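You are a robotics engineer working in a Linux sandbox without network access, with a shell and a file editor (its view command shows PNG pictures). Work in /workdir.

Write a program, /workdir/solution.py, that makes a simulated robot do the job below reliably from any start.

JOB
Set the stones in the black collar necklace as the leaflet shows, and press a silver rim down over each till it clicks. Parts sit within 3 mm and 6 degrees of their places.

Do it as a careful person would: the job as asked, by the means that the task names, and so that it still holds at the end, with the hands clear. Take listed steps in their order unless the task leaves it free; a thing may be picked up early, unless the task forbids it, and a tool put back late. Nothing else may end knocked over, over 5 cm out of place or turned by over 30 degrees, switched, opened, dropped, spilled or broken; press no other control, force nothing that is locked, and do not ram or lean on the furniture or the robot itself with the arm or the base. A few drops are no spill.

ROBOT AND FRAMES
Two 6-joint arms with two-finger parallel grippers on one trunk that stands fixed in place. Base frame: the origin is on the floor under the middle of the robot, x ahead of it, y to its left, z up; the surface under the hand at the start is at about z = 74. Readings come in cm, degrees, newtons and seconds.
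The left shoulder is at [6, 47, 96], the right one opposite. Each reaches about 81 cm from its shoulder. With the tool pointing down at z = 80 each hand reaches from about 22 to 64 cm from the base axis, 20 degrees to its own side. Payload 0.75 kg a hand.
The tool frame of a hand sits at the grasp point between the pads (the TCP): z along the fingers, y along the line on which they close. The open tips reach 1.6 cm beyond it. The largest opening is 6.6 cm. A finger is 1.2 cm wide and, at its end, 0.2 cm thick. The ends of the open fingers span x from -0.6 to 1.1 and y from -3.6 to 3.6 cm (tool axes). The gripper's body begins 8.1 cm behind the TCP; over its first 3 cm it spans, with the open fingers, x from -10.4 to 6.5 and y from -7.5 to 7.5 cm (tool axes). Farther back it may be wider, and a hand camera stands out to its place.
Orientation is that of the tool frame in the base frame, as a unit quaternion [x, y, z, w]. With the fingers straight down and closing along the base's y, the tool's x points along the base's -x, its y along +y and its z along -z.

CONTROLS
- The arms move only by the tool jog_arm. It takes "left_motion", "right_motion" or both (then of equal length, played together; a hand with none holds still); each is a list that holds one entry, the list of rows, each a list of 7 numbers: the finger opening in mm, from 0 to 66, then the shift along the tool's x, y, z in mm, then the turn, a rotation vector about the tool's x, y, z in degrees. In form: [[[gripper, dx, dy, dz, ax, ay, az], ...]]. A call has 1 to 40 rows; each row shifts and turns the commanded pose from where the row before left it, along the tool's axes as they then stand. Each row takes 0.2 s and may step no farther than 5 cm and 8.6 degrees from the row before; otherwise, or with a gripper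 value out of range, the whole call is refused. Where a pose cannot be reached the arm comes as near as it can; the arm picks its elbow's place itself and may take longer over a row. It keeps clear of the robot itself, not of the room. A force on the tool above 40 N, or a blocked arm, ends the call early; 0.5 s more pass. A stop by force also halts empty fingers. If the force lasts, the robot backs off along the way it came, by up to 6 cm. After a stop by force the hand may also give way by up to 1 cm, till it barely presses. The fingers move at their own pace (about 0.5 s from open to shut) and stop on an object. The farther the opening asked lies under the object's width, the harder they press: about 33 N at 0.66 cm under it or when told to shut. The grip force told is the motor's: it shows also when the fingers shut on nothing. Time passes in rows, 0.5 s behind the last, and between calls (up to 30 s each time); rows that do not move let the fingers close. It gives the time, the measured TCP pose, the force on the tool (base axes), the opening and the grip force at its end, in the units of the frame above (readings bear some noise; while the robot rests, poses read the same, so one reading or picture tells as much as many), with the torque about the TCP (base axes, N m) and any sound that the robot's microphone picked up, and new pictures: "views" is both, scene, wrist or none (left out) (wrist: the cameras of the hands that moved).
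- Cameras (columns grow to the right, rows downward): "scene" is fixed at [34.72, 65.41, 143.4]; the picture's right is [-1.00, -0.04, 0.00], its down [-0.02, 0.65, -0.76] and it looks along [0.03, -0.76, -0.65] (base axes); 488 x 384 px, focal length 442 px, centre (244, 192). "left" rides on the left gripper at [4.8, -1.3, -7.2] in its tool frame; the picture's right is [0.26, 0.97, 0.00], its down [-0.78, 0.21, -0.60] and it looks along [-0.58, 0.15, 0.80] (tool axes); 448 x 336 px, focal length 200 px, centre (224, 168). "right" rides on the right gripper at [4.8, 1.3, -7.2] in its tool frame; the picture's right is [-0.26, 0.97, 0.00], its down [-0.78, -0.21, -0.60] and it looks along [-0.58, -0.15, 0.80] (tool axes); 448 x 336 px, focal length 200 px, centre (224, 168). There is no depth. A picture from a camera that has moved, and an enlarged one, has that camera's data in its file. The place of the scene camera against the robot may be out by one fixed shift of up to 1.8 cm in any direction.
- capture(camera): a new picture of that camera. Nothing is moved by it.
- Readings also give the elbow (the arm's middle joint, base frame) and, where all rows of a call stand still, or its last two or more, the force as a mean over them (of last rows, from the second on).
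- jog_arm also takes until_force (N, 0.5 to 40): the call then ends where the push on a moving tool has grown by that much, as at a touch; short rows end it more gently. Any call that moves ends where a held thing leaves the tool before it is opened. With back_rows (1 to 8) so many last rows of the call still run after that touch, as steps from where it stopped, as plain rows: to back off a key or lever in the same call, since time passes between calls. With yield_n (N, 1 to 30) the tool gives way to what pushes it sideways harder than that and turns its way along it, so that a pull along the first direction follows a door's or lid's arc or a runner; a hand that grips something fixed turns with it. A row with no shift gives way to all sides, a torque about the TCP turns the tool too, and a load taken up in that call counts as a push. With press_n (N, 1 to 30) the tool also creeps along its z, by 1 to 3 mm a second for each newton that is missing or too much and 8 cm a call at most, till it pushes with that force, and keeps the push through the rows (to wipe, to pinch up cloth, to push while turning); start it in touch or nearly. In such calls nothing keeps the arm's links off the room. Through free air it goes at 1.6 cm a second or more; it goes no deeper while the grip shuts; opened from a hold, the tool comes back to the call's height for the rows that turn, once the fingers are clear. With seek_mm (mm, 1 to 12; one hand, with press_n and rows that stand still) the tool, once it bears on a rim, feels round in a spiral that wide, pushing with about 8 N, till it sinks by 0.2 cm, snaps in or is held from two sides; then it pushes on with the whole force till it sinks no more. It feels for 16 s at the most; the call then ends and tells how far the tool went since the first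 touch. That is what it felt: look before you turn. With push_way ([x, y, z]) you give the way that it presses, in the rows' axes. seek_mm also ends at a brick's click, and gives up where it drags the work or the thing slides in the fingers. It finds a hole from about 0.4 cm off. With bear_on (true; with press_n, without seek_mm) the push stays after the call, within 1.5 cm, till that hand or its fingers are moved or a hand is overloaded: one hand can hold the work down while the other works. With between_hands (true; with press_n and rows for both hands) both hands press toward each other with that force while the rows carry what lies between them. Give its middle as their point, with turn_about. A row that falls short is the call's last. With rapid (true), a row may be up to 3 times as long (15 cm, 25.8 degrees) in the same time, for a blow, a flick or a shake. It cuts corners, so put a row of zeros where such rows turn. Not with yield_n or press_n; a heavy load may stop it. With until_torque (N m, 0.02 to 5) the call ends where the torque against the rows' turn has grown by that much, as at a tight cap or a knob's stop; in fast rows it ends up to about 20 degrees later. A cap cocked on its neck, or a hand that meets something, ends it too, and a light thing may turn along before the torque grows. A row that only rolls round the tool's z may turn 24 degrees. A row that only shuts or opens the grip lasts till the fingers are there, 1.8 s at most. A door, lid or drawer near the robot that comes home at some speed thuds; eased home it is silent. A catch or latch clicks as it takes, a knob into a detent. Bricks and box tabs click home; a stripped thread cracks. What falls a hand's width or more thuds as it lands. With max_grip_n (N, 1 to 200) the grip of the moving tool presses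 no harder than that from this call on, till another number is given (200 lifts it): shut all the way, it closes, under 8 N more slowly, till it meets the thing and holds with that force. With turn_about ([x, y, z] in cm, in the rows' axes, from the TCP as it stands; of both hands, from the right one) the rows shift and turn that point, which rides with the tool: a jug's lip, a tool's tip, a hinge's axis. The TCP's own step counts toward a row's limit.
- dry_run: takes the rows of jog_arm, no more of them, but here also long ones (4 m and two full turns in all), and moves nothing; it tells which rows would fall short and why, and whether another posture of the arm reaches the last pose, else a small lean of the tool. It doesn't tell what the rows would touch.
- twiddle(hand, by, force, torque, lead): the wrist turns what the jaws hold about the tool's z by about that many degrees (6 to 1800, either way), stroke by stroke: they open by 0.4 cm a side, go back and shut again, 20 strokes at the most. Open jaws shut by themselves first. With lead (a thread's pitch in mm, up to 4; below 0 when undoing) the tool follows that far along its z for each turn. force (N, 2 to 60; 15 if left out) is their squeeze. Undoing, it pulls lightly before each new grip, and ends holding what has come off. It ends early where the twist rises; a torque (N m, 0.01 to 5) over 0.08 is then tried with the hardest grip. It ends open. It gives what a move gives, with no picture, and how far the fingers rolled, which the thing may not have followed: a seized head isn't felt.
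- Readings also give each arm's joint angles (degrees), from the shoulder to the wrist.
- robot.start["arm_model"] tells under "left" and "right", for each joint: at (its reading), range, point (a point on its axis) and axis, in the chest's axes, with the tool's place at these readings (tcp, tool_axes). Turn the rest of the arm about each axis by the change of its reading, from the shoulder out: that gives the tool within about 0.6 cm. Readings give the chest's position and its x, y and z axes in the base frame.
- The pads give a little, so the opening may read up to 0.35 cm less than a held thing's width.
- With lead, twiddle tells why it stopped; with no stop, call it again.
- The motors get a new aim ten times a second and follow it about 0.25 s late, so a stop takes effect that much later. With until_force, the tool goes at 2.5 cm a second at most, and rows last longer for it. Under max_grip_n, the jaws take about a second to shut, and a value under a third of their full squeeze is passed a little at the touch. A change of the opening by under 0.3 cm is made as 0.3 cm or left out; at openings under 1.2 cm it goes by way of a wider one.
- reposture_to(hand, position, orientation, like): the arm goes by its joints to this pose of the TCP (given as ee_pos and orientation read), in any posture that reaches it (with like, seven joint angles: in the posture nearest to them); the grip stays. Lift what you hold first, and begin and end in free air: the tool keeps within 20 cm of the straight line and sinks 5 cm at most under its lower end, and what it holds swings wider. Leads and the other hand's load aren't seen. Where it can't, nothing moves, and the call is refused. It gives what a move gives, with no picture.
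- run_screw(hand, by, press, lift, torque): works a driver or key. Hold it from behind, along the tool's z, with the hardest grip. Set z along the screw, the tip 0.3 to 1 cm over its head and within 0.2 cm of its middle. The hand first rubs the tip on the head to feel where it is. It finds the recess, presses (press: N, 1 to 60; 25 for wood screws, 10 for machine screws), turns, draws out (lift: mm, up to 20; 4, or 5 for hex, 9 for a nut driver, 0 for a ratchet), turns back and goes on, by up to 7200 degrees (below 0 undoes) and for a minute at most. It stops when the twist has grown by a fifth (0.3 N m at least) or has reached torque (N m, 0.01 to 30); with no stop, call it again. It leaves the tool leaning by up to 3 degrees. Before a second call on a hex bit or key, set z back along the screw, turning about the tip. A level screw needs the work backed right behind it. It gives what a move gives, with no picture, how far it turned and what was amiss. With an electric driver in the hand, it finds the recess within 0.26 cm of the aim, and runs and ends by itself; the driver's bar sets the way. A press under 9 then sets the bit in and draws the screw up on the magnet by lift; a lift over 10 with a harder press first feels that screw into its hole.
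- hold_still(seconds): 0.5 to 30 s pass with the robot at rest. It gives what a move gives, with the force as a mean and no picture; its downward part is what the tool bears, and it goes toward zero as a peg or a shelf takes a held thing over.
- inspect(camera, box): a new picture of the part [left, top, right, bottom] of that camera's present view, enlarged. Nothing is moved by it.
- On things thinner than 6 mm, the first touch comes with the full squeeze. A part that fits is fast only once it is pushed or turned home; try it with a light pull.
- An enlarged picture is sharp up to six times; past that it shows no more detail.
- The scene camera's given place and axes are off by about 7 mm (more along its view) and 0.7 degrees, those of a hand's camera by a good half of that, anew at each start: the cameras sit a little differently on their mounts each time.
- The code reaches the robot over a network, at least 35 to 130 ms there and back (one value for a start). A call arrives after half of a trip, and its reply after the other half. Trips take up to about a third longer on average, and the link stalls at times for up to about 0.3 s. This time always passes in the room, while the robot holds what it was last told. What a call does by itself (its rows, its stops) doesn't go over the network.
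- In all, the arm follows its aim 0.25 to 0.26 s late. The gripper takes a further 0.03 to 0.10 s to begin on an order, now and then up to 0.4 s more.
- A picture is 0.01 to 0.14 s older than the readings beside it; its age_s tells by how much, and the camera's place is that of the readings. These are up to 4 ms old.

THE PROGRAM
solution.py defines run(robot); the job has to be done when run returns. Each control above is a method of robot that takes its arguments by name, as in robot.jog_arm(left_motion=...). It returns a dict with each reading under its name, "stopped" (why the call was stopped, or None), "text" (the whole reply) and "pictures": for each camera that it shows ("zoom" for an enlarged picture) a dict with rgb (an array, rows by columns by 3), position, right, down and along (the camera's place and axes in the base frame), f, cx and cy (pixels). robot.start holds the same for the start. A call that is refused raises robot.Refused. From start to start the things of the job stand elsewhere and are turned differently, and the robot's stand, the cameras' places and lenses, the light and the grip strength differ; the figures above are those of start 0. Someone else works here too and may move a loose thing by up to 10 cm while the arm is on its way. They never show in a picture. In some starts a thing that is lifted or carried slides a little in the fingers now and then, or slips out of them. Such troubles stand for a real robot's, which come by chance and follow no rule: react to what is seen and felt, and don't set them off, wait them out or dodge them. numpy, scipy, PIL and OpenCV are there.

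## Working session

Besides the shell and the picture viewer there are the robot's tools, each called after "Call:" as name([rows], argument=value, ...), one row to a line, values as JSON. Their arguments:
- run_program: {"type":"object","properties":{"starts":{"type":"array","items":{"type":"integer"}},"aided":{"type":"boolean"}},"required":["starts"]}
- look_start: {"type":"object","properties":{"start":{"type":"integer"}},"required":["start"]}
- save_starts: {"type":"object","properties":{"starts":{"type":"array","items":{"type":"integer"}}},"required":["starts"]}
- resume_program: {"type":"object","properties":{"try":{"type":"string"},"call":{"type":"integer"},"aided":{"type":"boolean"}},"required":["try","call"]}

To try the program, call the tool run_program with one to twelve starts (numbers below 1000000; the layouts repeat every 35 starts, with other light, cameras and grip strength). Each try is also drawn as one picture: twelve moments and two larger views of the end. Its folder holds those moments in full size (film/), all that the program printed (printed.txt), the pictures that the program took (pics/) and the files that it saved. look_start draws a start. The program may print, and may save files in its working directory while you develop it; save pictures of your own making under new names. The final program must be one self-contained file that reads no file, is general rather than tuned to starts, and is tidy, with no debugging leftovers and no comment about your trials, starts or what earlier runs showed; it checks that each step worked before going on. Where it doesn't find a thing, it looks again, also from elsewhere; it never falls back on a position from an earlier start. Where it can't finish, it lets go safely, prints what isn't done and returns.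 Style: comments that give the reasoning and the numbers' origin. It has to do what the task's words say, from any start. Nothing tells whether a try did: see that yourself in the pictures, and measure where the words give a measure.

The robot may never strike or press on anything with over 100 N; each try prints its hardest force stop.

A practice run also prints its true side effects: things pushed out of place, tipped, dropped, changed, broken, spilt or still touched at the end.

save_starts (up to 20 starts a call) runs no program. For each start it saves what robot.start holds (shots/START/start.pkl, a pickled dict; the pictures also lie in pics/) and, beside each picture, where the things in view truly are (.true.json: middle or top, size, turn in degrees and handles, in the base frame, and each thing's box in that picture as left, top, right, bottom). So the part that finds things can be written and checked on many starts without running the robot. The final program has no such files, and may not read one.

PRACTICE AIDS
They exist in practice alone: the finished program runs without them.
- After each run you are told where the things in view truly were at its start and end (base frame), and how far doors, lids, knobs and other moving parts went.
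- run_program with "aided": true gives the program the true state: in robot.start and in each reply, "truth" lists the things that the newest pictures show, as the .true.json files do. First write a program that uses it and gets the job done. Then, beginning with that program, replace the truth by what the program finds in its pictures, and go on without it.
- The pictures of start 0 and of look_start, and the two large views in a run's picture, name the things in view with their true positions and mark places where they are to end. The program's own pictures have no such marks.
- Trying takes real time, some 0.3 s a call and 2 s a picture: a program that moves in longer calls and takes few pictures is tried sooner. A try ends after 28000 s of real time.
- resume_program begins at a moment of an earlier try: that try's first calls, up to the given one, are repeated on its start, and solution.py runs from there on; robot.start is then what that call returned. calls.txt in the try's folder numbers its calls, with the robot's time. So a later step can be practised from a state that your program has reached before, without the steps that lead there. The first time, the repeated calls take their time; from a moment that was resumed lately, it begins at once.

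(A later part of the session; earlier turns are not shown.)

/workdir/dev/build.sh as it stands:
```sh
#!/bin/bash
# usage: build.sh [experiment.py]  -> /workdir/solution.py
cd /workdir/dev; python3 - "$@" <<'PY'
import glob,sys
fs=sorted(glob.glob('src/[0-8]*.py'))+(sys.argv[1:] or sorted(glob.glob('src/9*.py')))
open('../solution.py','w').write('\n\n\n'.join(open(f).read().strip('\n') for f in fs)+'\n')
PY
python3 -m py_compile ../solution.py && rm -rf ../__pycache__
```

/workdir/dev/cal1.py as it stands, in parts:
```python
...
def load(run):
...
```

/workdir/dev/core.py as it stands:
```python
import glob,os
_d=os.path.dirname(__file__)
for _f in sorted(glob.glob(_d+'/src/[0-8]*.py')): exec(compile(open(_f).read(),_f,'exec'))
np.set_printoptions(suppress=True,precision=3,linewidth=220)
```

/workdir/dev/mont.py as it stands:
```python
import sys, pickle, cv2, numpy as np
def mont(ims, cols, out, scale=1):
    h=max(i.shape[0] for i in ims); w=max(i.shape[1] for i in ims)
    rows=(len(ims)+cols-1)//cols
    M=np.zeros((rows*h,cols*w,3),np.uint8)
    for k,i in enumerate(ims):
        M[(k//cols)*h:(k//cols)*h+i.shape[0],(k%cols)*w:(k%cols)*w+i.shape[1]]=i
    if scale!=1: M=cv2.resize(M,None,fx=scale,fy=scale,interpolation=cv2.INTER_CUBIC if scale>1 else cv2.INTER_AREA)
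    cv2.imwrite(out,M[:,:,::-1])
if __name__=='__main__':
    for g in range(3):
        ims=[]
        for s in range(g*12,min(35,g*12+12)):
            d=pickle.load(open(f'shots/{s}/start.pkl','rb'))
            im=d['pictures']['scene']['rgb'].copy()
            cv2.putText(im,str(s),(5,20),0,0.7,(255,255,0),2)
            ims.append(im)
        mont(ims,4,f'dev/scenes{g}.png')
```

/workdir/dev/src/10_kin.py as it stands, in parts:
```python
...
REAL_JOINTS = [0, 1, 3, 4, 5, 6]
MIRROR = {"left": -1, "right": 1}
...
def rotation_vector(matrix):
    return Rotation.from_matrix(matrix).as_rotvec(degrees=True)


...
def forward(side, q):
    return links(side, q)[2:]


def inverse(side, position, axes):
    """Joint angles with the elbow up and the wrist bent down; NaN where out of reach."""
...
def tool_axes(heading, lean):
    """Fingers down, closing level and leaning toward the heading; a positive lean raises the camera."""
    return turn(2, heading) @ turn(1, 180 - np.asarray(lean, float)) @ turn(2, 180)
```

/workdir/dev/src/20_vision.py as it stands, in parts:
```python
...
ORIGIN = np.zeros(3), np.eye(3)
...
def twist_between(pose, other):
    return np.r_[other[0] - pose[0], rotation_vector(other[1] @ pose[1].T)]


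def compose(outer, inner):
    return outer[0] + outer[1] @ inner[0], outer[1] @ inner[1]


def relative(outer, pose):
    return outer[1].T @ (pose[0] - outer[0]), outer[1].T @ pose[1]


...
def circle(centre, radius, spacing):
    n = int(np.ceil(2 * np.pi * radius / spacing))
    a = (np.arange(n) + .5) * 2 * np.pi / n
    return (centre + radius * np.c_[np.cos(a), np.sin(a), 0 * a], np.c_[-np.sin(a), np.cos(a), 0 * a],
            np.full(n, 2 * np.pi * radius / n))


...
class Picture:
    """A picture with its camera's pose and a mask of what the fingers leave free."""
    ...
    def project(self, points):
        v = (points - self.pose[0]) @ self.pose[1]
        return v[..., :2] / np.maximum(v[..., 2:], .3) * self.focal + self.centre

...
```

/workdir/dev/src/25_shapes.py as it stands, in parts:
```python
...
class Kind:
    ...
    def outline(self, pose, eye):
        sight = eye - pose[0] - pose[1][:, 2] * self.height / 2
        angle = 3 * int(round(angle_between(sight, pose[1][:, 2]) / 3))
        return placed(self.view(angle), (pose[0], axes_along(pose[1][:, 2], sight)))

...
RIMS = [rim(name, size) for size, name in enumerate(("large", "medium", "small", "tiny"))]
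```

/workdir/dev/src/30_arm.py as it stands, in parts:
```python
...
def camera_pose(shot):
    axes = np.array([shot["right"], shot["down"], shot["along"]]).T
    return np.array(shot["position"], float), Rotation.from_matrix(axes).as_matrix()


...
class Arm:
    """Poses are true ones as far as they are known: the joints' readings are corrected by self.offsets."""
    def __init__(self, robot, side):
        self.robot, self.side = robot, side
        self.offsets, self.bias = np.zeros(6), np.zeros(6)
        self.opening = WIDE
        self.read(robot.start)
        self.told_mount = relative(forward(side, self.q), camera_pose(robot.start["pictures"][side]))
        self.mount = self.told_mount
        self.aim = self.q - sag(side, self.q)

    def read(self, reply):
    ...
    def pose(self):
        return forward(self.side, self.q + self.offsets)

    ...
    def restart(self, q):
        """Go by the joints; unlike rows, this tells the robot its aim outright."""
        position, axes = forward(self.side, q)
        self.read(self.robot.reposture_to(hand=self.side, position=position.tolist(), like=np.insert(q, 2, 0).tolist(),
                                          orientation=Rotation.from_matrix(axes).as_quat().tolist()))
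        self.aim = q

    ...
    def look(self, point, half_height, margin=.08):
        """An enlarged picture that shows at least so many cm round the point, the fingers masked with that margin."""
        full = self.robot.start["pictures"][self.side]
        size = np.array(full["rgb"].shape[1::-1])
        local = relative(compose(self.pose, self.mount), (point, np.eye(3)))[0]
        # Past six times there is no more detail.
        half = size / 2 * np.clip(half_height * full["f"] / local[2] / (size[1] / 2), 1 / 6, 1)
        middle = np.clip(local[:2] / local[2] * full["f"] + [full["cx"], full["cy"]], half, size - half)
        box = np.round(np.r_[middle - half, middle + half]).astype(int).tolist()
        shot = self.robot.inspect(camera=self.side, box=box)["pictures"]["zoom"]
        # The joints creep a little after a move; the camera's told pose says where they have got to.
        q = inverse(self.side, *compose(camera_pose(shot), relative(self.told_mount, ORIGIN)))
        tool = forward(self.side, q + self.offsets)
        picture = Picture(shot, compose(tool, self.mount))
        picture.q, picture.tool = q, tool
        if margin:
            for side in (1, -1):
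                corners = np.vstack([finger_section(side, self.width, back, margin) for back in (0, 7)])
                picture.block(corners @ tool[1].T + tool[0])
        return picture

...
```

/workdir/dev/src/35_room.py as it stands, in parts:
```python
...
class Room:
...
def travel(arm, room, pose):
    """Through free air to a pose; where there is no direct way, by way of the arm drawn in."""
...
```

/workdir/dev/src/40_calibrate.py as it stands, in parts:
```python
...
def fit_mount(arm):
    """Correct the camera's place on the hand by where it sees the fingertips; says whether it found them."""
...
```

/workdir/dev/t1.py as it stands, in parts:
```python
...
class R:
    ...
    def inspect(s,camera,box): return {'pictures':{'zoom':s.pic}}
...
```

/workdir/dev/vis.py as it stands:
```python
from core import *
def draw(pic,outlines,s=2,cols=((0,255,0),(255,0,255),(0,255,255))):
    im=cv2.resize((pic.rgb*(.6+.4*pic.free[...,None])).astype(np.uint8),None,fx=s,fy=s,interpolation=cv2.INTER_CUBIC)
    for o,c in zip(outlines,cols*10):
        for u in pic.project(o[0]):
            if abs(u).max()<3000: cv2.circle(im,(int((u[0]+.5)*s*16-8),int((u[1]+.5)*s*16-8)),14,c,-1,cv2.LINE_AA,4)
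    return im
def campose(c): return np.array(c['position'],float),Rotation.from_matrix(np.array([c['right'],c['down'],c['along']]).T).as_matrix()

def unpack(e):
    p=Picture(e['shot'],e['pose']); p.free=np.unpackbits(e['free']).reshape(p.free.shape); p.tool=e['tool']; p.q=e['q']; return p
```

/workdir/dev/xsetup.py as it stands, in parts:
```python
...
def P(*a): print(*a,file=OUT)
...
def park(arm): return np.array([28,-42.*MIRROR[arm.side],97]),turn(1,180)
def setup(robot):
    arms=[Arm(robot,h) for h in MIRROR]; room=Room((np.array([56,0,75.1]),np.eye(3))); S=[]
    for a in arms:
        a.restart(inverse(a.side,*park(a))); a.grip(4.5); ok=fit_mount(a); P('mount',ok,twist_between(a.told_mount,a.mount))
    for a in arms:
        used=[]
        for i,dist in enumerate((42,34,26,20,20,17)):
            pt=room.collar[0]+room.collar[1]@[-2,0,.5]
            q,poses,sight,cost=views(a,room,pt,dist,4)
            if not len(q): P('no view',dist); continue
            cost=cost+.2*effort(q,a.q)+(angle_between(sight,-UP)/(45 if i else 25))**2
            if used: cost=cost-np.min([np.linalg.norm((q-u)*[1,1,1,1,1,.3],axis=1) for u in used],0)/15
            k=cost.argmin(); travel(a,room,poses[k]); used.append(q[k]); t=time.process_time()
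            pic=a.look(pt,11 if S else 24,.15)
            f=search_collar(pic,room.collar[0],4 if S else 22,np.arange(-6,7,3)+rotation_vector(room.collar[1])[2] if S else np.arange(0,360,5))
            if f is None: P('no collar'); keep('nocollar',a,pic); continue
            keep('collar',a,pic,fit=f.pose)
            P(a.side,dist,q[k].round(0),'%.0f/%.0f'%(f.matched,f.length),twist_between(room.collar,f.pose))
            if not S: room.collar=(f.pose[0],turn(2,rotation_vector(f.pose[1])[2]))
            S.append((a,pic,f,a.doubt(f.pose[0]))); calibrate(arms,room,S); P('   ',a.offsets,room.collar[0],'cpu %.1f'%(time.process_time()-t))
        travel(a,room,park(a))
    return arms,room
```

```bash
cd /workdir; tail -n +27 runs/018_start13/out.txt | cut -c1-330
```

```text
## large purple stone 0 left cost 2.9 lean 27 [-0.   0.   1.4]
 fit 14.3/20.2 [ 0.68 -0.16  0.01] z 74.06 1
 fit 13.3/20.4 [-0.01  0.01 -0.02] z 74.04 2
 err [-0.05 -0.07  0.07]
 shut t 88.8 F [-3.  1.  4.] w 2.45 gf 32  [([52.7, 36.0, 74.7], 1)]
 held 11.1/14.7 [ 0.14  0.02  0.07 -0.87  4.02 -1.08] 3
   4 high   [ 0.08 -0.27  3.86] seen [ 0.26 -0.51  3.89] tilt 9 0.70 0.84 t 96.0 F [ 2. -2.  2.] w 2.45 gf 33 [] [([49.3, 4.5, 79.7], 1)]
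   5 near   [0.03 0.   1.4 ] seen [ 0.14 -0.35  1.41] tilt 9 0.71 0.80 t 97.4 F [-5.  4.  3.] w 2.45 gf 32 [] [([49.2, 4.7, 77.3], 1)]
   6 hover  [-0.03  0.14  0.83] seen [ 0.06 -0.2   0.92] tilt 10 0.76 0.78 t 98.9 F [ 2. -3.  4.] w 2.45 gf 32 [] [([49.1, 4.9, 76.7], 1)]
   7 hover  [-0.04  0.04  0.73] seen [ 0.09 -0.27  0.72] tilt 10 0.77 0.79 t 100.0 F [-10.  13.   3.] w 2.45 gf 33 [] [([49.1, 4.8, 76.6], 1)]
   8 hover  [ 0.08 -0.01  0.82] seen [ 0.17 -0.41  0.86] tilt 10 0.75 0.80 t 101.0 F [-10.  14.   2.] w 2.45 gf 32 [] [([49.2, 4.7, 76.7], 1)]
   9 hover  [-0.06 -0.1   0.77] seen [ 0.05 -0.45  0.75] tilt 10 0.78 0.79 t 102.1 F [ 4. -4.  2.] w 2.45 gf 32 [] [([49.1, 4.6, 76.6], 1)]
  10 down   [ 0.08 -0.2   0.64] seen [ 0.14 -0.56  0.73] tilt 11 0.79 0.77 t 103.4 F [ 3. -7. 10.] w 2.45 gf 32 [] [([49.2, 4.6, 76.6], 1)]
   TEXT {'seek_mm': 3, 'press_n': 9} left joints allow a turn about the tool's z of: [40.0, -300.0] | the left tool went since the first touch: [0.0, 0.27, -0.35]
  11 seek   [ 0.13 -0.05  0.38] seen [ 0.09 -0.34  0.69] tilt 13 0.80 0.72 t 120.8 F [ 1. -2. 12.] w 2.45 gf 32 [('the left tool went since the first touch', [0.0, 0.27, -0.35])] [([49.1, 4.8, 76.5], 5)]
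 open t 122.1 F [  9. -12.  10.] w 2.92 gf 0 [] [([49.1, 4.9, 76.5], 15)]
 up [-1.06  0.25  0.95] [([48.9, 5.0, 76.5], 18)]
 after 12 t 125.8
## medium teal stone -27 left cost 3.0 lean 27 [-0.   0.   1.4]
 fit 12.4/17.1 [ 0.45 -0.17 -0.01] z 73.99 13
 fit 12.5/17.3 [ 0.03  0.02 -0.01] z 73.98 14
 err [-0.09 -0.06 -0.07]
 shut t 138.9 F [-7.  5.  6.] w 2.05 gf 32 [] [([26.1, 28.8, 74.6], 0)]
 held 9.2/13.0 [-0.04 -0.02 -0.01  2.27 -1.39  0.91] 15
  16 high   [-0.05  0.11  3.52] seen [ 0.26 -0.4   3.69] tilt 2 0.70 0.78 t 148.9 F [-7.  8.  1.] w 2.05 gf 33 [] [([50.1, 1.2, 79.4], 0)]
  17 near   [-0.11  0.25  0.83] seen [-0.1   0.04  0.86] tilt 3 0.73 0.69 t 150.3 F [-2.  2.  2.] w 2.05 gf 32 [] [([49.8, 1.6, 76.5], 1)]
  18 hover  [-0.08 -0.04  0.87] seen [ 0.02 -0.37  0.91] tilt 4 0.68 0.65 t 151.6 F [-11.  15.   3.] w 2.05 gf 32 [] [([49.9, 1.1, 76.6], 1)]
  19 hover  [-0.02 -0.1   0.85] seen [ 0.07 -0.44  0.85] tilt 4 0.74 0.65 t 152.6 F [-12.  15.   3.] w 2.05 gf 32 [] [([49.9, 1.1, 76.6], 1)]
  20 hover  [-0.   -0.06  0.8 ] seen [ 0.08 -0.44  0.8 ] tilt 4 0.78 0.67 t 153.7 F [ 1. -0. -1.] w 2.05 gf 33 [] [([49.9, 1.1, 76.6], 1)]
  21 hover  [ 0.14 -0.13  1.01] seen [ 0.19 -0.46  1.17] tilt 4 0.72 0.66 t 154.8 F [-12.  15.   2.] w 2.05 gf 32 [] [([50.0, 1.0, 76.8], 1)]
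  22 down   [ 0.37 -0.25  0.83] seen [ 0.42 -0.66  0.87] tilt 3 0.73 0.68 t 156.4 F [ 6. -8. 13.] w 2.02 gf 33 [] [([50.2, 0.9, 76.5], 0)]
   TEXT {'seek_mm': 3, 'press_n': 9} left joints allow a turn about the tool's z of: [30.0, -320.0] | the left tool went since the first touch: [-0.13, -0.01, -0.34]
  23 seek   [ 0.23 -0.39  0.51] seen [ 0.35 -0.98  0.67] tilt 3 0.46 0.79 t 173.3 F [ 1. -1. 11.] w 2.05 gf 33 [] [([50.1, 0.8, 76.5], 1)]
 open t 174.7 F [ 2. -6. 10.] w 2.52 gf 0 [] [([50.1, 0.9, 76.5], 0)]
 up [-0.13 -0.06  0.89] [([50.1, 1.0, 76.5], 0)]
 after 24 t 178.6
## medium teal stone 27 left cost 4.3 lean 36 [-0.   0.   1.4]
 fit 11.7/16.4 [ 0.5  -0.41  0.12] z 75.22 25
 fit 12.6/17.2 [ 0.01 -0.02  0.02] z 75.24 26
 err [-0.08  0.02 -0.06]
 shut t 186.9 F [-11.  18.   4.] w 2.05 gf 32 [] [([47.4, -8.7, 75.7], 0)]
 held 8.9/12.9 [-0.25  0.05 -0.14 -1.96 -1.58 -1.54] 27
  28 high   [0.03 0.02 3.83] seen [ 0.09 -0.28  4.03] tilt 4 0.74 0.68 t 192.9 F [ 6. -9.  1.] w 2.05 gf 33 [] [([50.2, 8.5, 79.7], 1)]
  29 near   [ 0.1  -0.11  1.47] seen [ 0.07 -0.62  1.51] tilt 7 0.77 0.53 t 194.6 F [-1.  2.  2.] w 2.05 gf 33 [] [([50.4, 8.4, 77.2], 1)]
  30 hover  [-0.03 -0.14  0.84] seen [ 0.44 -0.23  0.8 ] tilt 8 0.79 0.68 t 196.3 F [ 3. -6.  5.] w 2.05 gf 33 [] [([50.5, 8.6, 76.5], 1)]
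  31 hover  [-0.01 -0.01  0.75] seen [-0.06 -0.43  0.73] tilt 9 0.78 0.56 t 197.3 F [-12.  16.   4.] w 2.05 gf 32 [] [([50.2, 8.5, 76.5], 1)]
  32 hover  [-0.22 -0.12  0.69] seen [ 0.29 -0.15  0.76] tilt 7 0.80 0.64 t 198.6 F [-11.  13.   5.] w 2.05 gf 33 [] [([50.3, 8.6, 76.5], 0)]
  33 hover  [0.17 0.09 0.87] seen [ 0.06 -0.45  0.91] tilt 8 0.81 0.57 t 199.6 F [-11.  17.   3.] w 2.05 gf 32 [] [([50.4, 8.5, 76.7], 1)]
  34 down   [ 0.1  -0.18  0.67] seen [ 0.25 -0.46  0.81] tilt 9 0.75 0.53 t 201.1 F [  6. -14.   5.] w 2.05 gf 32 [] [([50.6, 8.5, 76.5], 1)]
   TEXT {'seek_mm': 3, 'press_n': 9} left joints allow a turn about the tool's z of: [90.0, -250.0] | the left tool went since the first touch: [0.09, -0.14, -0.14]
  35 seek   [ 0.27 -0.37  0.66] seen [ 0.52 -0.62  0.8 ] tilt 9 0.73 0.51 t 218.8 F [ 0. -0. 12.] w 2.05 gf 33 [] [([50.8, 8.3, 76.5], 2)]
 open t 220.0 F [-6.  8.  9.] w 2.59 gf 1 [] [([50.8, 8.3, 76.5], 0)]
 up [-0.47 -0.44  0.51] [([50.7, 8.4, 76.5], 0)]
 after 36 t 223.9
## small red stone -51.45 left cost 3.4 lean 33 [-0.   0.   1.4]
 fit 10.1/14.6 [ 0.65 -0.36  0.02] z 75.12 37
 fit 10.9/14.8 [-0.01 -0.03  0.02] z 75.14 38
 err [-0.07  0.03 -0.07]
 shut t 232.8 F [ 1. -1.  5.] w 1.76 gf 23 [] [([63.5, 25.0, 75.7], 0)]
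 held 8.6/11.3 [-0.14  0.02 -0.03  0.16 -0.1  -0.28] 39
  40 high   [ 0.   -0.26  3.82] seen [ 0.47 -0.63  3.89] tilt 4 0.77 0.56 t 238.8 F [-8. 10.  2.] w 1.76 gf 24 [] [([52.2, -1.7, 79.7], 0)]
  41 near   [-0.01 -0.16  1.78] seen [-0.12 -0.52  2.06] tilt 5 0.80 0.64 t 240.2 F [-12.  14.   3.] w 1.76 gf 24 [] [([51.8, -1.6, 77.6], 0)]
  42 hover  [ 0.12 -0.22  0.95] seen [ 0.3  -0.7   0.76] tilt 4 0.80 0.77 t 242.3 F [-14.  16.   4.] w 1.76 gf 23 [] [([52.1, -1.7, 76.5], 0)]
  43 hover  [-0.09  0.15  0.69] seen [-0.17 -0.11  0.99] tilt 4 0.79 0.61 t 243.6 F [ 13. -14.  -6.] w 1.76 gf 23 [] [([51.8, -1.2, 76.5], 0)]
  44 hover  [ 0.05 -0.03  0.95] seen [ 0.06 -0.36  0.8 ] tilt 5 0.76 0.73 t 244.8 F [-12.  13.   7.] w 1.76 gf 23 [] [([52.0, -1.4, 76.5], 1)]
  45 hover  [0.04 0.01 0.8 ] seen [ 0.08 -0.31  0.91] tilt 6 0.77 0.76 t 245.9 F [-12.  14.   3.] w 1.76 gf 23 [] [([52.0, -1.4, 76.5], 0)]
  46 down   [ 0.27 -0.15  0.73] seen [ 0.23 -0.46  0.61] tilt 7 0.79 0.83 t 247.3 F [ 5. -6. 10.] w 1.76 gf 23 [] [([52.2, -1.5, 76.5], 1)]
   TEXT {'seek_mm': 3, 'press_n': 9} left joints allow a turn about the tool's z of: [20.0, -320.0] | the left tool went since the first touch: [-0.27, 0.13, -0.49]
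  47 seek   [-0.07 -0.01  0.09] seen [-0.05 -0.31  0.43] tilt 8 0.69 0.81 t 264.2 F [-0.  1. 12.] w 1.76 gf 23 [] [([52.0, -1.5, 76.5], 3)]
 open t 265.7 F [ 11. -13.  10.] w 2.27 gf 0 [] [([51.9, -1.5, 76.5], 14)]
 up [-0.85  0.27  0.69] [([51.7, -1.2, 76.4], 27)]
 after 48 t 269.6
## small red stone 51.45 left cost 2.9 lean 27 [-0.   0.   1.4]
 fit 10.2/13.8 [ 0.66 -0.08  0.01] z 74.01 49
 fit 10.5/14.8 [0.02 0.01 0.01] z 74.02 50
 err [ 0.03 -0.05 -0.06]
 shut t 281.1 F [ 0. -0.  5.] w 1.76 gf 23 [] [([48.9, 41.8, 74.6], 0)]
 held 8.0/10.7 [ 0.08 -0.    0.12  1.47 -0.61  1.25] 51
  52 high   [ 0.2  -0.12  3.89] seen [ 0.01 -0.46  4.21] tilt 1 0.69 0.59 t 288.7 F [ 3. -4.  2.] w 1.76 gf 23 [] [([52.5, 10.9, 79.8], 0)]
  53 near   [-0.03 -0.03  1.5 ] seen [ 0.1  -0.34  1.51] tilt 1 0.75 0.55 t 290.1 F [ 4. -4.  3.] w 1.76 gf 23 [] [([52.6, 11.0, 77.1], 0)]
  54 hover  [ 0.17 -0.18  0.94] seen [ 0.28 -0.54  1.  ] tilt 2 0.73 0.53 t 291.6 F [-11.  11.   6.] w 1.76 gf 24 [] [([52.7, 10.8, 76.5], 0)]
  55 hover  [ 0.08 -0.16  0.97] seen [ 0.25 -0.51  1.04] tilt 3 0.74 0.54 t 292.8 F [ 10. -10.  -1.] w 1.76 gf 23 [] [([52.7, 10.9, 76.5], 0)]
  56 hover  [ 0.08 -0.11  1.01] seen [ 0.19 -0.41  1.02] tilt 3 0.74 0.56 t 294.1 F [ 11. -12.   2.] w 1.76 gf 23 [] [([52.6, 10.9, 76.5], 0)]
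  57 hover  [ 0.06 -0.09  1.01] seen [ 0.18 -0.41  1.09] tilt 3 0.72 0.52 t 295.4 F [  8. -10.   6.] w 1.76 gf 23 [] [([52.6, 10.9, 76.5], 0)]
  58 down   [ 0.16 -0.08  0.6 ] seen [ 0.21 -0.43  0.81] tilt 6 0.75 0.51 t 297.2 F [ 1. -4. 17.] w 1.76 gf 23 [] [([52.6, 11.0, 76.5], 2)]
   TEXT {'seek_mm': 3, 'press_n': 9} left joints allow a turn about the tool's z of: [50.0, -300.0] | the left tool went since the first touch: [-0.18, 0.11, -0.11]
  59 seek   [-0.1   0.01  0.66] seen [ 0.02 -0.29  0.75] tilt 7 0.75 0.45 t 314.1 F [ 0. -1. 12.] w 1.76 gf 23 [] [([52.5, 11.1, 76.5], 2)]
 open t 315.6 F [ 7. -8. 12.] w 2.23 gf 0 [] [([52.4, 11.1, 76.4], 17)]
 up [-0.56  0.08  1.25] [([52.4, 11.2, 76.4], 24)]
 after 60 t 319.3
## large rim 0 left cost 3.2 lean 27 [-0.   0.   1.4]
 fit 21.3/41.0 [ 0.62 -0.37  0.39] z 74.34 61
 fit 22.3/41.5 [ 0.   -0.01 -0.03] z 74.32 62
 err [-0.04  0.09 -0.26]
 shut t 328.0 F [-4.  7.  4.] w 3.20 gf 32 [] [([36.9, -0.2, 74.5], 0)]
 held 20.0/34.5 [-0.01 -0.03  0.03  2.42 -0.78  0.3 ] 63
  64 high   [ 0.29 -0.    3.84] seen [ 0.55 -0.26  3.92] tilt 5 0.69 0.69 t 333.2 F [ 3. -4.  1.] w 3.20 gf 32 [] [([49.6, 4.7, 79.3], 0)]
  65 near   [ 0.24 -0.04  2.23] seen [ 0.34 -0.43  2.12] tilt 5 0.64 0.74 t 334.7 F [-6.  8.  1.] w 3.20 gf 33 [] [([49.4, 4.6, 77.7], 0)]
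  66 hover  [ 0.27 -0.08  1.47] seen [ 0.39 -0.4   1.43] tilt 5 0.45 0.69 t 336.7 F [ 2. -1. 11.] w 3.20 gf 32 [] [([49.4, 4.7, 77.1], 5)]
  67 hover  [ 0.28 -0.09  1.32] seen [ 0.35 -0.47  1.42] tilt 5 0.45 0.70 t 338.2 F [ 9. -8. 11.] w 3.20 gf 32 [] [([49.3, 4.6, 77.1], 5)]
  68 hover  [ 0.28 -0.16  1.35] seen [ 0.27 -0.53  1.43] tilt 6 0.60 0.67 t 339.7 F [ 6. -5. 17.] w 3.20 gf 33 [] [([49.3, 4.6, 77.1], 5)]
  69 hover  [ 0.19 -0.28  1.13] seen [ 0.36 -0.69  1.34] tilt 8 0.48 0.71 t 341.1 F [ 2. -4. 22.] w 3.24 gf 33 [] [([49.3, 4.5, 77.1], 8)]
  70 down   [ 0.34 -0.31  0.64] seen [ 0.48 -0.62  0.79] tilt 7 0.33 0.68 t 343.0 F [ 4. -5. 25.] w 3.24 gf 33 [] [([49.4, 4.6, 77.1], 5)]
   TEXT {'seek_mm': 3, 'press_n': 9} left joints allow a turn about the tool's z of: [40.0, -310.0] | the left tool went since the first touch: [-0.37, 0.74, -0.68]
  71 seek   [-0.1   0.45  0.02] seen [-0.26  0.2   0.27] tilt 6 0.44 0.72 t 359.9 F [-0. -2. 13.] w 3.24 gf 33 [] [([48.9, 5.4, 76.6], 21)]
   TEXT {'press_n': 8} left joints allow a turn about the tool's z of: [40.0, -310.0]
  72 p8     [-0.34  0.54  0.21] seen [-0.25  0.12  0.3 ] tilt 8 0.46 0.72 t 361.5 F [ 5. -5. 11.] w 3.24 gf 33 [] [([48.9, 5.4, 76.6], 22)]
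   TEXT {'press_n': 14} left joints allow a turn about the tool's z of: [40.0, -310.0]
  73 p14    [-0.27  0.4   0.25] seen [-0.08  0.15  0.54] tilt 11 0.50 0.70 t 363.2 F [ 2. -1. 15.] w 3.24 gf 33 [] [([49.0, 5.3, 76.5], 22)]
   TEXT {'press_n': 20} left joints allow a turn about the tool's z of: [40.0, -310.0]
  74 p20    [-0.09  0.44  0.48] seen [-0.02  0.15  0.89] tilt 15 0.56 0.62 t 364.9 F [-4.  3. 22.] w 3.24 gf 33 [] [([49.0, 5.3, 76.5], 22)]
   TEXT {'press_n': 26} left joints allow a turn about the tool's z of: [40.0, -300.0]
  75 p26    [-0.07  0.47  0.82] seen [0.06 0.03 0.86] tilt 19 0.63 0.64 t 366.5 F [-11.  10.  29.] w 3.24 gf 33 [] [([49.0, 5.2, 76.5], 22)]
   TEXT {'press_n': 30} left joints allow a turn about the tool's z of: [40.0, -300.0] | stops so far: 1, the hardest at 40 N | stopped in row 4 (left hand): the force on the tool passed its limit at 40 N (the readings are from after the stop); the commanded pose is now the measured one
  76 p30    [-0.05  0.33  0.85] seen [0.08 0.05 0.91] tilt 22 0.58 0.62 t 367.9 F [-14.  12.  33.] w 3.24 gf 33 [('stopped', 'stopped in row 4 (left hand): the force on the tool passed its limit at 40 N (the readings are from after the stop); the commanded pose is now the measured one'), ('stops so far', '1, the hardest at 40 N'
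 open t 369.4 F [ 1. -2.  1.] w 3.85 gf 0 [] [([49.1, 5.2, 76.5], 21)]
 up [ 0.5  -0.36  2.96] [([48.9, 5.1, 76.5], 21)]
 after 77 t 373.1
## medium rim -27 right cost 3.1 lean 27 [-0.   0.   1.4]
 fit 21.3/35.1 [ 0.45 -0.47  0.3 ] z 75.35 78
 fit 16.8/35.0 [-0.05 -0.02 -0.35] z 75.00 79
 err [ 0.06  0.06 -0.22]
 shut t 391.2 F [-11.  -3.   4.] w 2.92 gf 33 [("right joints allow a turn about the tool's z of", [40.0, -300.0])] [([61.2, -22.9, 75.5], 0)]
 held 17.2/29.8 [-0.07  0.02 -0.27 -0.39  2.36 -1.45] 80
  81 high   [-0.17  0.11  3.66] seen [-0.01  0.26  3.79] tilt 3 0.56 0.52 t 396.9 F [4. 4. 2.] w 2.92 gf 33 [] [([49.9, 1.6, 79.1], 0)]
  82 near   [-0.17 -0.17  1.61] seen [-0.13 -0.05  1.59] tilt 2 0.52 0.58 t 398.3 F [-2. -3.  3.] w 2.92 gf 32 [] [([49.8, 1.4, 77.0], 4)]
  83 hover  [ 0.06 -0.    0.69] seen [0.09 0.15 0.69] tilt 3 0.53 0.53 t 400.0 F [-16. -16.   4.] w 2.92 gf 32 [] [([50.0, 1.6, 76.1], 2)]
  84 hover  [ 0.01 -0.01  0.69] seen [0.03 0.15 0.72] tilt 5 0.49 0.54 t 401.1 F [-11. -12.   2.] w 2.92 gf 32 [] [([50.0, 1.6, 76.1], 2)]
  85 hover  [-0.01  0.02  0.82] seen [-0.02  0.15  0.75] tilt 7 0.51 0.59 t 402.1 F [-16. -14.   3.] w 2.92 gf 32 [] [([50.0, 1.6, 76.2], 2)]
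  86 hover  [-0.06  0.01  0.74] seen [0.03 0.19 0.83] tilt 9 0.52 0.53 t 403.2 F [-17. -15.   4.] w 2.92 gf 32 [] [([50.0, 1.6, 76.3], 2)]
  87 down   [0.07 0.21 0.54] seen [-0.03  0.24  0.46] tilt 9 0.56 0.50 t 404.6 F [7. 8. 8.] w 2.84 gf 31 [] [([50.0, 1.6, 76.1], 4)]
   TEXT {'seek_mm': 3, 'press_n': 9} right joints allow a turn about the tool's z of: [20.0, -320.0] | the right tool went since the first touch: [-0.24, -0.11, -0.43] | stops so far: 1, the hardest at 40 N
  88 seek   [-0.28  0.03 -0.02] seen [-0.1   0.21  0.2 ] tilt 11 0.47 0.49 t 422.1 F [ 0.  0. 12.] w 2.84 gf 31 [('the right tool went since the first touch', [-0.24, -0.11, -0.43])] [([49.8, 1.3, 76.1], 1)]
   TEXT {'press_n': 8} right joints allow a turn about the tool's z of: [20.0, -320.0] | stops so far: 1, the hardest at 40 N
  89 p8     [-0.18  0.05  0.17] seen [-0.    0.19  0.33] tilt 11 0.47 0.47 t 423.8 F [-12. -12.  11.] w 2.84 gf 30 [] [([49.8, 1.3, 76.1], 2)]
   TEXT {'press_n': 14} right joints allow a turn about the tool's z of: [20.0, -320.0] | stops so far: 1, the hardest at 40 N
  90 p14    [-0.02  0.04  0.3 ] seen [-0.13  0.23  0.24] tilt 11 0.50 0.53 t 425.4 F [-11. -12.  16.] w 2.84 gf 30 [] [([49.8, 1.3, 76.1], 1)]
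   TEXT {'press_n': 20} right joints allow a turn about the tool's z of: [20.0, -320.0] | stops so far: 1, the hardest at 40 N
  91 p20    [-0.14  0.1   0.2 ] seen [-0.13  0.22  0.29] tilt 11 0.48 0.54 t 427.1 F [-17. -19.  22.] w 2.84 gf 30 [] [([49.8, 1.3, 76.0], 2)]
   TEXT {'press_n': 26} right joints allow a turn about the tool's z of: [20.0, -320.0] | stops so far: 2, the hardest at 40 N | stopped in row 5 (right hand): the force on the tool passed its limit at 40 N (the readings are from after the stop); the commanded pose is now the measured one
  92 p26    [-0.09  0.2   0.31] seen [0.03 0.24 0.55] tilt 8 0.50 0.45 t 428.8 F [-16. -19.  25.] w 2.84 gf 31 [('stopped', 'stopped in row 5 (right hand): the force on the tool passed its limit at 40 N (the readings are from after the stop); the commanded pose is now the measured one'), ('stopped in row 5 (right hand)', 'the fo
 open t 430.3 F [-3. -3.  1.] w 3.35 gf 0 [] [([49.9, 1.4, 76.1], 0)]
 up [-0.05  0.34  1.64] [([49.9, 1.4, 76.1], 0)]
 after 93 t 434.0
## medium rim 27 right cost 6.3 lean 36 [-0.   0.   1.4]
 fit 21.1/35.0 [ 0.25 -0.51  0.31] z 75.36 94
 fit 5.4/34.9 [0.77 0.13 0.35] z 75.71 95
## small rim -51.45 left cost 3.2 lean 33 [-0.   0.   1.4]
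 fit 13.8/30.9 [ 0.56 -0.45  0.2 ] z 74.15 96
 fit 15.9/31.5 [-0.03  0.09  0.38] z 74.53 97
 err [ 0.   -0.05 -0.14]
 shut t 465.7 F [-5. 15.  5.] w 2.56 gf 32 [] [([35.5, -13.0, 74.4], 0)]
 held 15.4/26.3 [-0.26  0.02 -0.05 -0.12 -4.47 -0.22] 98
  99 high   [0.12 0.33 3.28] seen [0.37 0.14 3.3 ] tilt 5 0.64 0.80 t 471.1 F [-13.  16.   2.] w 2.56 gf 32 [] [([52.4, -1.2, 78.6], 0)]
 100 near   [0.28 0.22 1.75] seen [ 0.31 -0.16  1.78] tilt 9 0.54 0.81 t 472.6 F [ 1. -1.  3.] w 2.56 gf 32 [] [([52.4, -1.5, 77.1], 1)]
 101 hover  [0.15 0.21 0.86] seen [ 0.14 -0.17  1.01] tilt 6 0.47 0.83 t 474.5 F [ 2. -1.  5.] w 2.56 gf 32 [] [([52.2, -1.4, 76.2], 9)]
 102 hover  [0.09 0.13 0.98] seen [ 0.14 -0.26  0.89] tilt 7 0.48 0.84 t 475.8 F [-13.  18.   5.] w 2.56 gf 32 [] [([52.1, -1.4, 76.2], 10)]
 103 hover  [0.12 0.07 0.86] seen [ 0.15 -0.27  0.87] tilt 7 0.46 0.85 t 477.0 F [-8. 12.  6.] w 2.56 gf 32 [] [([52.1, -1.5, 76.2], 10)]
 104 hover  [0.12 0.07 0.82] seen [ 0.16 -0.28  0.85] tilt 7 0.49 0.83 t 478.1 F [10. -9.  6.] w 2.56 gf 32 [] [([52.2, -1.4, 76.2], 10)]
 105 down   [0.22 0.01 0.82] seen [ 0.21 -0.26  0.94] tilt 11 0.51 0.87 t 479.5 F [ 2.  0. 11.] w 2.56 gf 32 [] [([52.2, -1.5, 76.2], 12)]
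   TEXT {'seek_mm': 3, 'press_n': 9} left joints allow a turn about the tool's z of: [20.0, -320.0] | the left tool went since the first touch: [-0.19, 0.15, -0.42] | heard: snap | stops so far: 2, the hardest at 40 N | stopped in row 3 (left hand): it sank and bears again, or is held from two sides; the commanded pose is now th
 106 seek   [-0.04  0.19  0.49] seen [-0.05 -0.18  0.25] tilt 13 0.60 0.78 t 493.8 F [ 1.  2. 12.] w 2.56 gf 32 [('stopped', 'stopped in row 3 (left hand): it sank and bears again, or is held from two sides; the commanded pose is now the measured one'), ('heard', 'snap'), ('stopped in row 3 (left hand)', 'it sank and bears again
   TEXT {'press_n': 8} left joints allow a turn about the tool's z of: [20.0, -320.0] | stops so far: 2, the hardest at 40 N
 107 p8     [ 0.1  -0.01  0.19] seen [-0.14 -0.22  0.55] tilt 12 0.51 0.51 t 495.5 F [-7.  7.  6.] w 2.56 gf 32 [] [([52.3, -1.5, 75.9], 0)]
   TEXT {'press_n': 14} left joints allow a turn about the tool's z of: [20.0, -320.0] | stops so far: 2, the hardest at 40 N
 108 p14    [ 0.01 -0.02  0.28] seen [-0.07 -0.32  0.23] tilt 14 0.60 0.54 t 497.1 F [-13.  14.  15.] w 2.56 gf 32 [] [([52.3, -1.6, 75.9], 0)]
   TEXT {'press_n': 20} left joints allow a turn about the tool's z of: [20.0, -320.0] | stops so far: 2, the hardest at 40 N
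 109 p20    [ 0.1  -0.13 -0.1 ] seen [-0.08 -0.32  0.22] tilt 13 0.59 0.53 t 498.8 F [-16.  18.  20.] w 2.56 gf 32 [] [([52.3, -1.6, 75.9], 0)]
   TEXT {'press_n': 26} left joints allow a turn about the tool's z of: [20.0, -320.0] | stops so far: 3, the hardest at 40 N | stopped in row 5 (left hand): the force on the tool passed its limit at 40 N (the readings are from after the stop); the commanded pose is now the measured one
 110 p26    [ 0.08 -0.16  0.15] seen [ 0.05 -0.4   0.17] tilt 14 0.60 0.58 t 500.4 F [-20.  22.  24.] w 2.56 gf 32 [('stopped', 'stopped in row 5 (left hand): the force on the tool passed its limit at 40 N (the readings are from after the stop); the commanded pose is now the measured one'), ('stopped in row 5 (left hand)', 'the 
 open t 501.8 F [ 5. -7. -0.] w 3.06 gf 0 [] [([52.4, -1.7, 75.9], 0)]
 up [-0.3  -0.02  2.22] []
 after 111 t 505.6
small rim no plan
```

```bash
cd /workdir/dev; cat > t4.py <<'E'
from vis import *
import pickle,types,json,glob
for s in (13,17,21,0):
    st=pickle.load(open(f'../shots/{s}/start.pkl','rb')); r=types.SimpleNamespace(start=st)
    for h in MIRROR:
        a=Arm(r,h); pose=np.array(st[h+'_ee_pos']),Rotation.from_quat(st[h+'_orientation']).as_matrix()
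        print(s,h,a.told_mount[0],rotation_vector(a.told_mount[1]),twist_between(a.pose,pose),st['pictures'][h]['position'])
print(open(sorted(glob.glob('../runs/018_start13/pics/*.json'))[30]).read())
E
python3 t4.py; sed -n 1,6p ../runs/018_start13/calls.txt | cut -c1-250; grep -n "ee_pos" ../runs/018_start13/calls.txt | head -2 | cut -c1-300; head -3 ../runs/018_start13/out.txt
```

```text
13 left [ 4.75  -1.443 -7.22 ] [-31.23  -24.005  72.384] [-0.    -0.    -0.001 -0.032 -0.013  0.006] [ 31.33  19.85 111.11]
13 right [ 4.759  1.366 -7.206] [-25.709 -33.456 100.73 ] [-0.001 -0.001 -0.     0.041 -0.012 -0.048] [ 29.95  -5.84 107.71]
17 left [ 4.788 -1.159 -7.184] [-31.185 -23.957  72.401] [-0.002  0.001  0.001  0.011 -0.028  0.061] [ 23.41   5.78 112.33]
17 right [ 4.923  1.297 -7.157] [-25.672 -33.395 100.837] [ 0.001 -0.     0.001 -0.007 -0.027  0.01 ] [ 29.48 -22.56 106.74]
21 left [ 4.875 -1.425 -7.221] [-31.053 -24.007  72.373] [-0.002  0.001 -0.002 -0.039 -0.087  0.048] [ 31.31  19.72 113.67]
21 right [ 4.733  1.293 -7.19 ] [-25.58  -33.521 100.745] [ 0.002  0.002  0.001 -0.039  0.041  0.015] [ 29.09  -9.16 106.59]
0 left [ 4.743 -1.38  -7.232] [-31.184 -23.974  72.375] [ 0.002 -0.001 -0.001 -0.01  -0.006 -0.012] [ 28.53  10.87 108.76]
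0 right [ 4.82   1.338 -7.19 ] [-25.742 -33.389 100.79 ] [-0.001  0.001  0.    -0.024 -0.034 -0.018] [ 25.34 -17.21 115.05]
{"position": [26.14, 27.48, 85.62], "right": [-0.4199, 0.9011, 0.1078], "down": [0.9017, 0.4008, 0.1624], "along": [0.1032, 0.1654, -0.9809], "f": 568.6, "cx": 235.3, "cy": 236.1, "age_s": 0.049}
1 1.6 s reposture_to
2 3.0 s jog_arm
3 3.1 s inspect
4 5.2 s reposture_to
5 6.6 s jog_arm
6 6.6 s inspect
mount True [-0.26  0.45  0.62 -0.15  0.18  0.1 ]
mount True [-0.36  0.   -0.01 -0.04  0.42 -0.16]
left 42 [ 29.  24.  60.  21.  74. 135.] 97/108 [ 1.15  5.07 -0.76  1.25 -1.4  -2.99]
```

```bash
cd /workdir/dev; cat > x15.py <<'E'
def run(robot):
    for h in MIRROR:
        a=Arm(robot,h); room=Room((np.array([56,0,75.1]),np.eye(3)))
        def show(tag,shot):
            r=a.reply; tool=np.array(r[h+'_ee_pos']),Rotation.from_quat(r[h+'_orientation']).as_matrix(); c=camera_pose(shot); m=relative(tool,c)
            P(h,tag,m[0],rotation_vector(m[1]),'base',c[0]-compose(tool,a.told_mount)[0],'fk',twist_between(tool,forward(h,a.q))[:3],'raw',forward(h,np.array(r[h+'_joint angles'])[REAL_JOINTS])[0]-tool[0])
        show('start',robot.start['pictures'][h])
        r=robot.capture(camera=h); show('capture',r['pictures'][h]); P([k for k in r])
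        show('inspect',robot.inspect(camera=h,box=[100,100,300,250])['pictures']['zoom'])
        a.restart(inverse(h,*park(a)))
        for hd in (0,90,180,270):
            try: travel(a,room,(np.array([38,-20.*MIRROR[h],88]),tool_axes(hd,10)))
            except Exception as e: continue
            a.read(robot.hold_still(seconds=1))
            show('capture %d'%hd,robot.capture(camera=h)['pictures'][h]); show('inspect',robot.inspect(camera=h,box=[100,100,300,250])['pictures']['zoom'])
        travel(a,room,park(a))
E
./build.sh xsetup.py x15.py
```

```text
(no output)
```

Call:
run_program(starts=[13])

```text
start 13: the program ran to its end; ended at 65 s after 40 calls; force stops 0; side effects: none; picture: runs/019_start13/film.png
truly, at the start (base frame, cm): large purple stone middle [52.4, 36.0, 74.7], turned 110.0 degrees; medium teal stone middle [26.0, 28.9, 74.6], turned 49.0 degrees; medium teal stone middle [47.7, -8.5, 75.7], turned -78.0 degrees; small red stone middle [63.5, 25.4, 75.7], turned -80.0 degrees; small red stone middle [48.7, 41.7, 74.6], turned -118.0 degrees; tiny blue stone middle [42.6, -13.1, 75.6], turned -53.0 degrees; tiny blue stone middle [36.3, 19.3, 74.5], turned 152.0 degrees; large silver rim middle [36.7, 0.2, 74.4], turned -18.0 degrees; medium silver rim middle [61.2, -22.9, 75.5], turned 118.0 degrees; medium silver rim middle [59.0, -8.5, 75.5], turned -90.0 degrees; small silver rim middle [35.5, -12.9, 74.4], turned -51.0 degrees; small silver rim middle [43.8, -19.0, 75.5], turned 26.0 degrees; tiny silver rim middle [55.8, -27.3, 74.4], turned -143.0 degrees; tiny silver rim middle [59.4, -13.9, 75.5], turned 77.0 degrees; medium yellow stone middle [46.0, 23.8, 75.7], turned -90.0 degrees; black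 collar necklace middle [55.2, 5.0, 75.5], turned -90.0 degrees
truly, at the end (base frame, cm): large purple stone middle [52.4, 36.0, 74.7], turned 110.0 degrees; medium teal stone middle [26.0, 28.9, 74.6], turned 49.0 degrees; medium teal stone middle [47.7, -8.5, 75.7], turned -78.0 degrees; small red stone middle [63.5, 25.4, 75.7], turned -80.0 degrees; small red stone middle [48.7, 41.7, 74.6], turned -118.0 degrees; tiny blue stone middle [42.6, -13.1, 75.6], turned -53.0 degrees; tiny blue stone middle [36.3, 19.3, 74.5], turned 152.0 degrees; large silver rim middle [36.7, 0.2, 74.4], turned -18.0 degrees; medium silver rim middle [61.2, -22.9, 75.5], turned 118.0 degrees; medium silver rim middle [59.0, -8.5, 75.5], turned -90.0 degrees; small silver rim middle [35.5, -12.9, 74.4], turned -51.0 degrees; small silver rim middle [43.8, -19.0, 75.5], turned 26.0 degrees; tiny silver rim middle [55.8, -27.3, 74.4], turned -143.0 degrees; tiny silver rim middle [59.4, -13.9, 75.5], turned 77.0 degrees; medium yellow stone middle [46.0, 23.8, 75.7], turned -90.0 degrees; small green stone middle [59.0, 29.1, 75.7], turned -90.0 degrees
```

```bash
cd /workdir; cat runs/019_start13/out.txt | cut -c1-200
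```

```text
left start [ 4.75 -1.45 -7.22] [-31.25 -23.98  72.4 ] base [ 0. -0.  0.] fk [0. 0. 0.] raw [0.01 0.02 0.02]
left capture [ 4.75 -1.45 -7.22] [-31.25 -23.98  72.4 ] base [ 0. -0.  0.] fk [0. 0. 0.] raw [0.01 0.02 0.02]
['stopped', 'text', 'taken', 'pictures']
left inspect [ 4.75 -1.45 -7.22] [-31.25 -23.98  72.4 ] base [ 0. -0.  0.] fk [0. 0. 0.] raw [0.01 0.02 0.02]
left capture 0 [ 4.87 -1.14 -7.22] [-31.18 -23.86  72.4 ] base [ 0.12 -0.31  0.02] fk [-0.  0. -0.] raw [-0.03  0.   -0.  ]
left inspect [ 4.87 -1.14 -7.22] [-31.18 -23.86  72.4 ] base [ 0.12 -0.31  0.02] fk [-0.  0. -0.] raw [-0.03  0.   -0.  ]
left capture 90 [ 4.69 -1.19 -7.25] [-31.27 -24.    72.39] base [ 0.25 -0.06  0.02] fk [-0.  0.  0.] raw [-0.   -0.01  0.02]
left inspect [ 4.69 -1.19 -7.25] [-31.26 -24.    72.39] base [ 0.25 -0.06  0.02] fk [-0.  0.  0.] raw [-0.   -0.01  0.02]
left capture 180 [ 4.77 -1.48 -7.23] [-31.24 -24.06  72.32] base [-0.02 -0.04  0.02] fk [-0.  0.  0.] raw [-0.02  0.04 -0.02]
left inspect [ 4.77 -1.48 -7.23] [-31.24 -24.06  72.32] base [-0.02 -0.04  0.02] fk [-0.  0.  0.] raw [-0.02  0.04 -0.02]
left capture 270 [ 5.01 -1.33 -7.22] [-31.06 -24.03  72.38] base [-0.12 -0.26  0.05] fk [-0.  0.  0.] raw [ 0.02 -0.    0.05]
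left inspect [ 5.01 -1.33 -7.22] [-31.06 -24.03  72.38] base [-0.12 -0.26  0.05] fk [-0.  0.  0.] raw [ 0.02 -0.    0.05]
right start [ 4.76  1.37 -7.21] [-25.68 -33.47 100.67] base [0. 0. 0.] fk [0. 0. 0.] raw [-0.   -0.   -0.01]
right capture [ 4.81  1.33 -7.08] [-25.68 -33.51 100.62] base [-0.05 -0.04 -0.13] fk [0. 0. 0.] raw [-0.   -0.   -0.01]
['stopped', 'text', 'taken', 'pictures']
right inspect [ 4.81  1.33 -7.08] [-25.68 -33.51 100.62] base [-0.05 -0.04 -0.13] fk [0. 0. 0.] raw [-0.   -0.   -0.01]
right capture 0 [ 4.92  1.21 -7.18] [-25.68 -33.26 100.81] base [ 0.16  0.16 -0.  ] fk [ 0.  0. -0.] raw [-0.    0.04 -0.03]
right inspect [ 4.92  1.21 -7.18] [-25.68 -33.26 100.81] base [ 0.16  0.16 -0.  ] fk [ 0.  0. -0.] raw [-0.    0.04 -0.03]
right capture 90 [ 4.94  1.37 -7.17] [-25.82 -33.31 100.69] base [ 0.    0.18 -0.  ] fk [ 0.  0. -0.] raw [ 0.02  0.04 -0.  ]
right inspect [ 4.94  1.37 -7.17] [-25.82 -33.31 100.69] base [ 0.    0.18 -0.  ] fk [ 0.  0. -0.] raw [ 0.02  0.04 -0.  ]
right capture 180 [ 4.7   1.41 -7.2 ] [-25.65 -33.48 100.78] base [ 0.05  0.05 -0.01] fk [0. 0. 0.] raw [0.02 0.04 0.03]
right inspect [ 4.7   1.41 -7.2 ] [-25.65 -33.48 100.78] base [ 0.05  0.05 -0.01] fk [0. 0. 0.] raw [0.02 0.04 0.03]
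right capture 270 [ 4.72  1.19 -7.21] [-25.74 -33.27 100.7 ] base [ 0.18  0.03 -0.  ] fk [0. 0. 0.] raw [-0.03 -0.01 -0.03]
right inspect [ 4.72  1.19 -7.21] [-25.74 -33.27 100.7 ] base [ 0.18  0.03 -0.  ] fk [0. 0. 0.] raw [-0.03 -0.01 -0.03]
```

```bash
cd /workdir/dev; python3 - <<'E'
s=open('src/30_arm.py').read()
s=s.replace("""        self.told_mount = relative(forward(side, self.q), camera_pose(robot.start["pictures"][side]))
        self.mount = self.told_mount
""","""        self.mount = relative(forward(side, self.q), camera_pose(robot.start["pictures"][side]))
""")
s=s.replace("""        # The joints creep a little after a move; the camera's told pose says where they have got to.
        q = inverse(self.side, *compose(camera_pose(shot), relative(self.told_mount, ORIGIN)))
        tool = forward(self.side, q + self.offsets)
        picture = Picture(shot, compose(tool, self.mount))
        picture.q, picture.tool = q, tool
""","""        # The camera's told place is out by a shift that doesn't turn with the hand, so it is taken from the joints.
        tool = self.pose
        picture = Picture(shot, compose(tool, self.mount))
        picture.q, picture.tool = self.q, tool
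""")
open('src/30_arm.py','w').write(s)
s=open('xsetup.py').read()
s=s.replace("ok=fit_mount(a); P('mount',ok,twist_between(a.told_mount,a.mount))","m=a.mount; ok=fit_mount(a); P('mount',ok,twist_between(m,a.mount))")
open('xsetup.py','w').write(s)
E
for d in ../runs/018_start13 ../runs/018_start17; do ls -l --time-style=full-iso $d/pics | sed -n '2p;$p' | cut -c25-; ls -l --time-style=full-iso $d/out.txt $d/s001.png $d/film.png| cut -c25-; done
cat > t5.py <<'E'
from vis import *
import pickle
from mont import mont
L=pickle.load(open('../runs/018_start13/log.pkl','rb'))
K={k.name:k for k in RIMS}
E=[e for e in L if e.get('kind') in K and e['tag'] in('pick','held')]
ims=[]
for i in (0,2,3,5,8,10):
    e=E[i]; p=unpack(e); k=K[e['kind']]; c=p.project(e['fit'][0]).astype(int)
    g=(255*(p.rgb/255.)**.7).astype(np.uint8); g=cv2.resize(g,None,fx=2,fy=2,interpolation=cv2.INTER_CUBIC)
    for u in p.project(k.outline(e['fit'],p.pose[0])[0])[::3]: cv2.circle(g,(int(u[0]*2+1),int(u[1]*2+1)),1,(0,255,0),-1)
    x,y=np.clip(c*2-280,0,[896-560,672-560]); ims.append(g[y:y+560,x:x+560])
mont(ims,3,'m.png',1)
E
python3 t5.py
```

```text
    195 1970-01-01 00:00:00.000000000 +0000 000_left.json
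 235816 1970-01-01 00:00:00.000000000 +0000 352_zoom.png
 1360905 1970-01-01 00:00:00.000000000 +0000 ../runs/018_start13/film.png
   21555 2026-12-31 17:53:04.725012817 +0000 ../runs/018_start13/out.txt
  215195 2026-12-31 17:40:59.796978161 +0000 ../runs/018_start13/s001.png
    195 1970-01-01 00:00:00.000000000 +0000 000_left.json
 177814 1970-01-01 00:00:00.000000000 +0000 092_zoom.png
 1315957 1970-01-01 00:00:00.000000000 +0000 ../runs/018_start17/film.png
    4208 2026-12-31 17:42:32.736982604 +0000 ../runs/018_start17/out.txt
  174525 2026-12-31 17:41:01.560978245 +0000 ../runs/018_start17/s001.png
```

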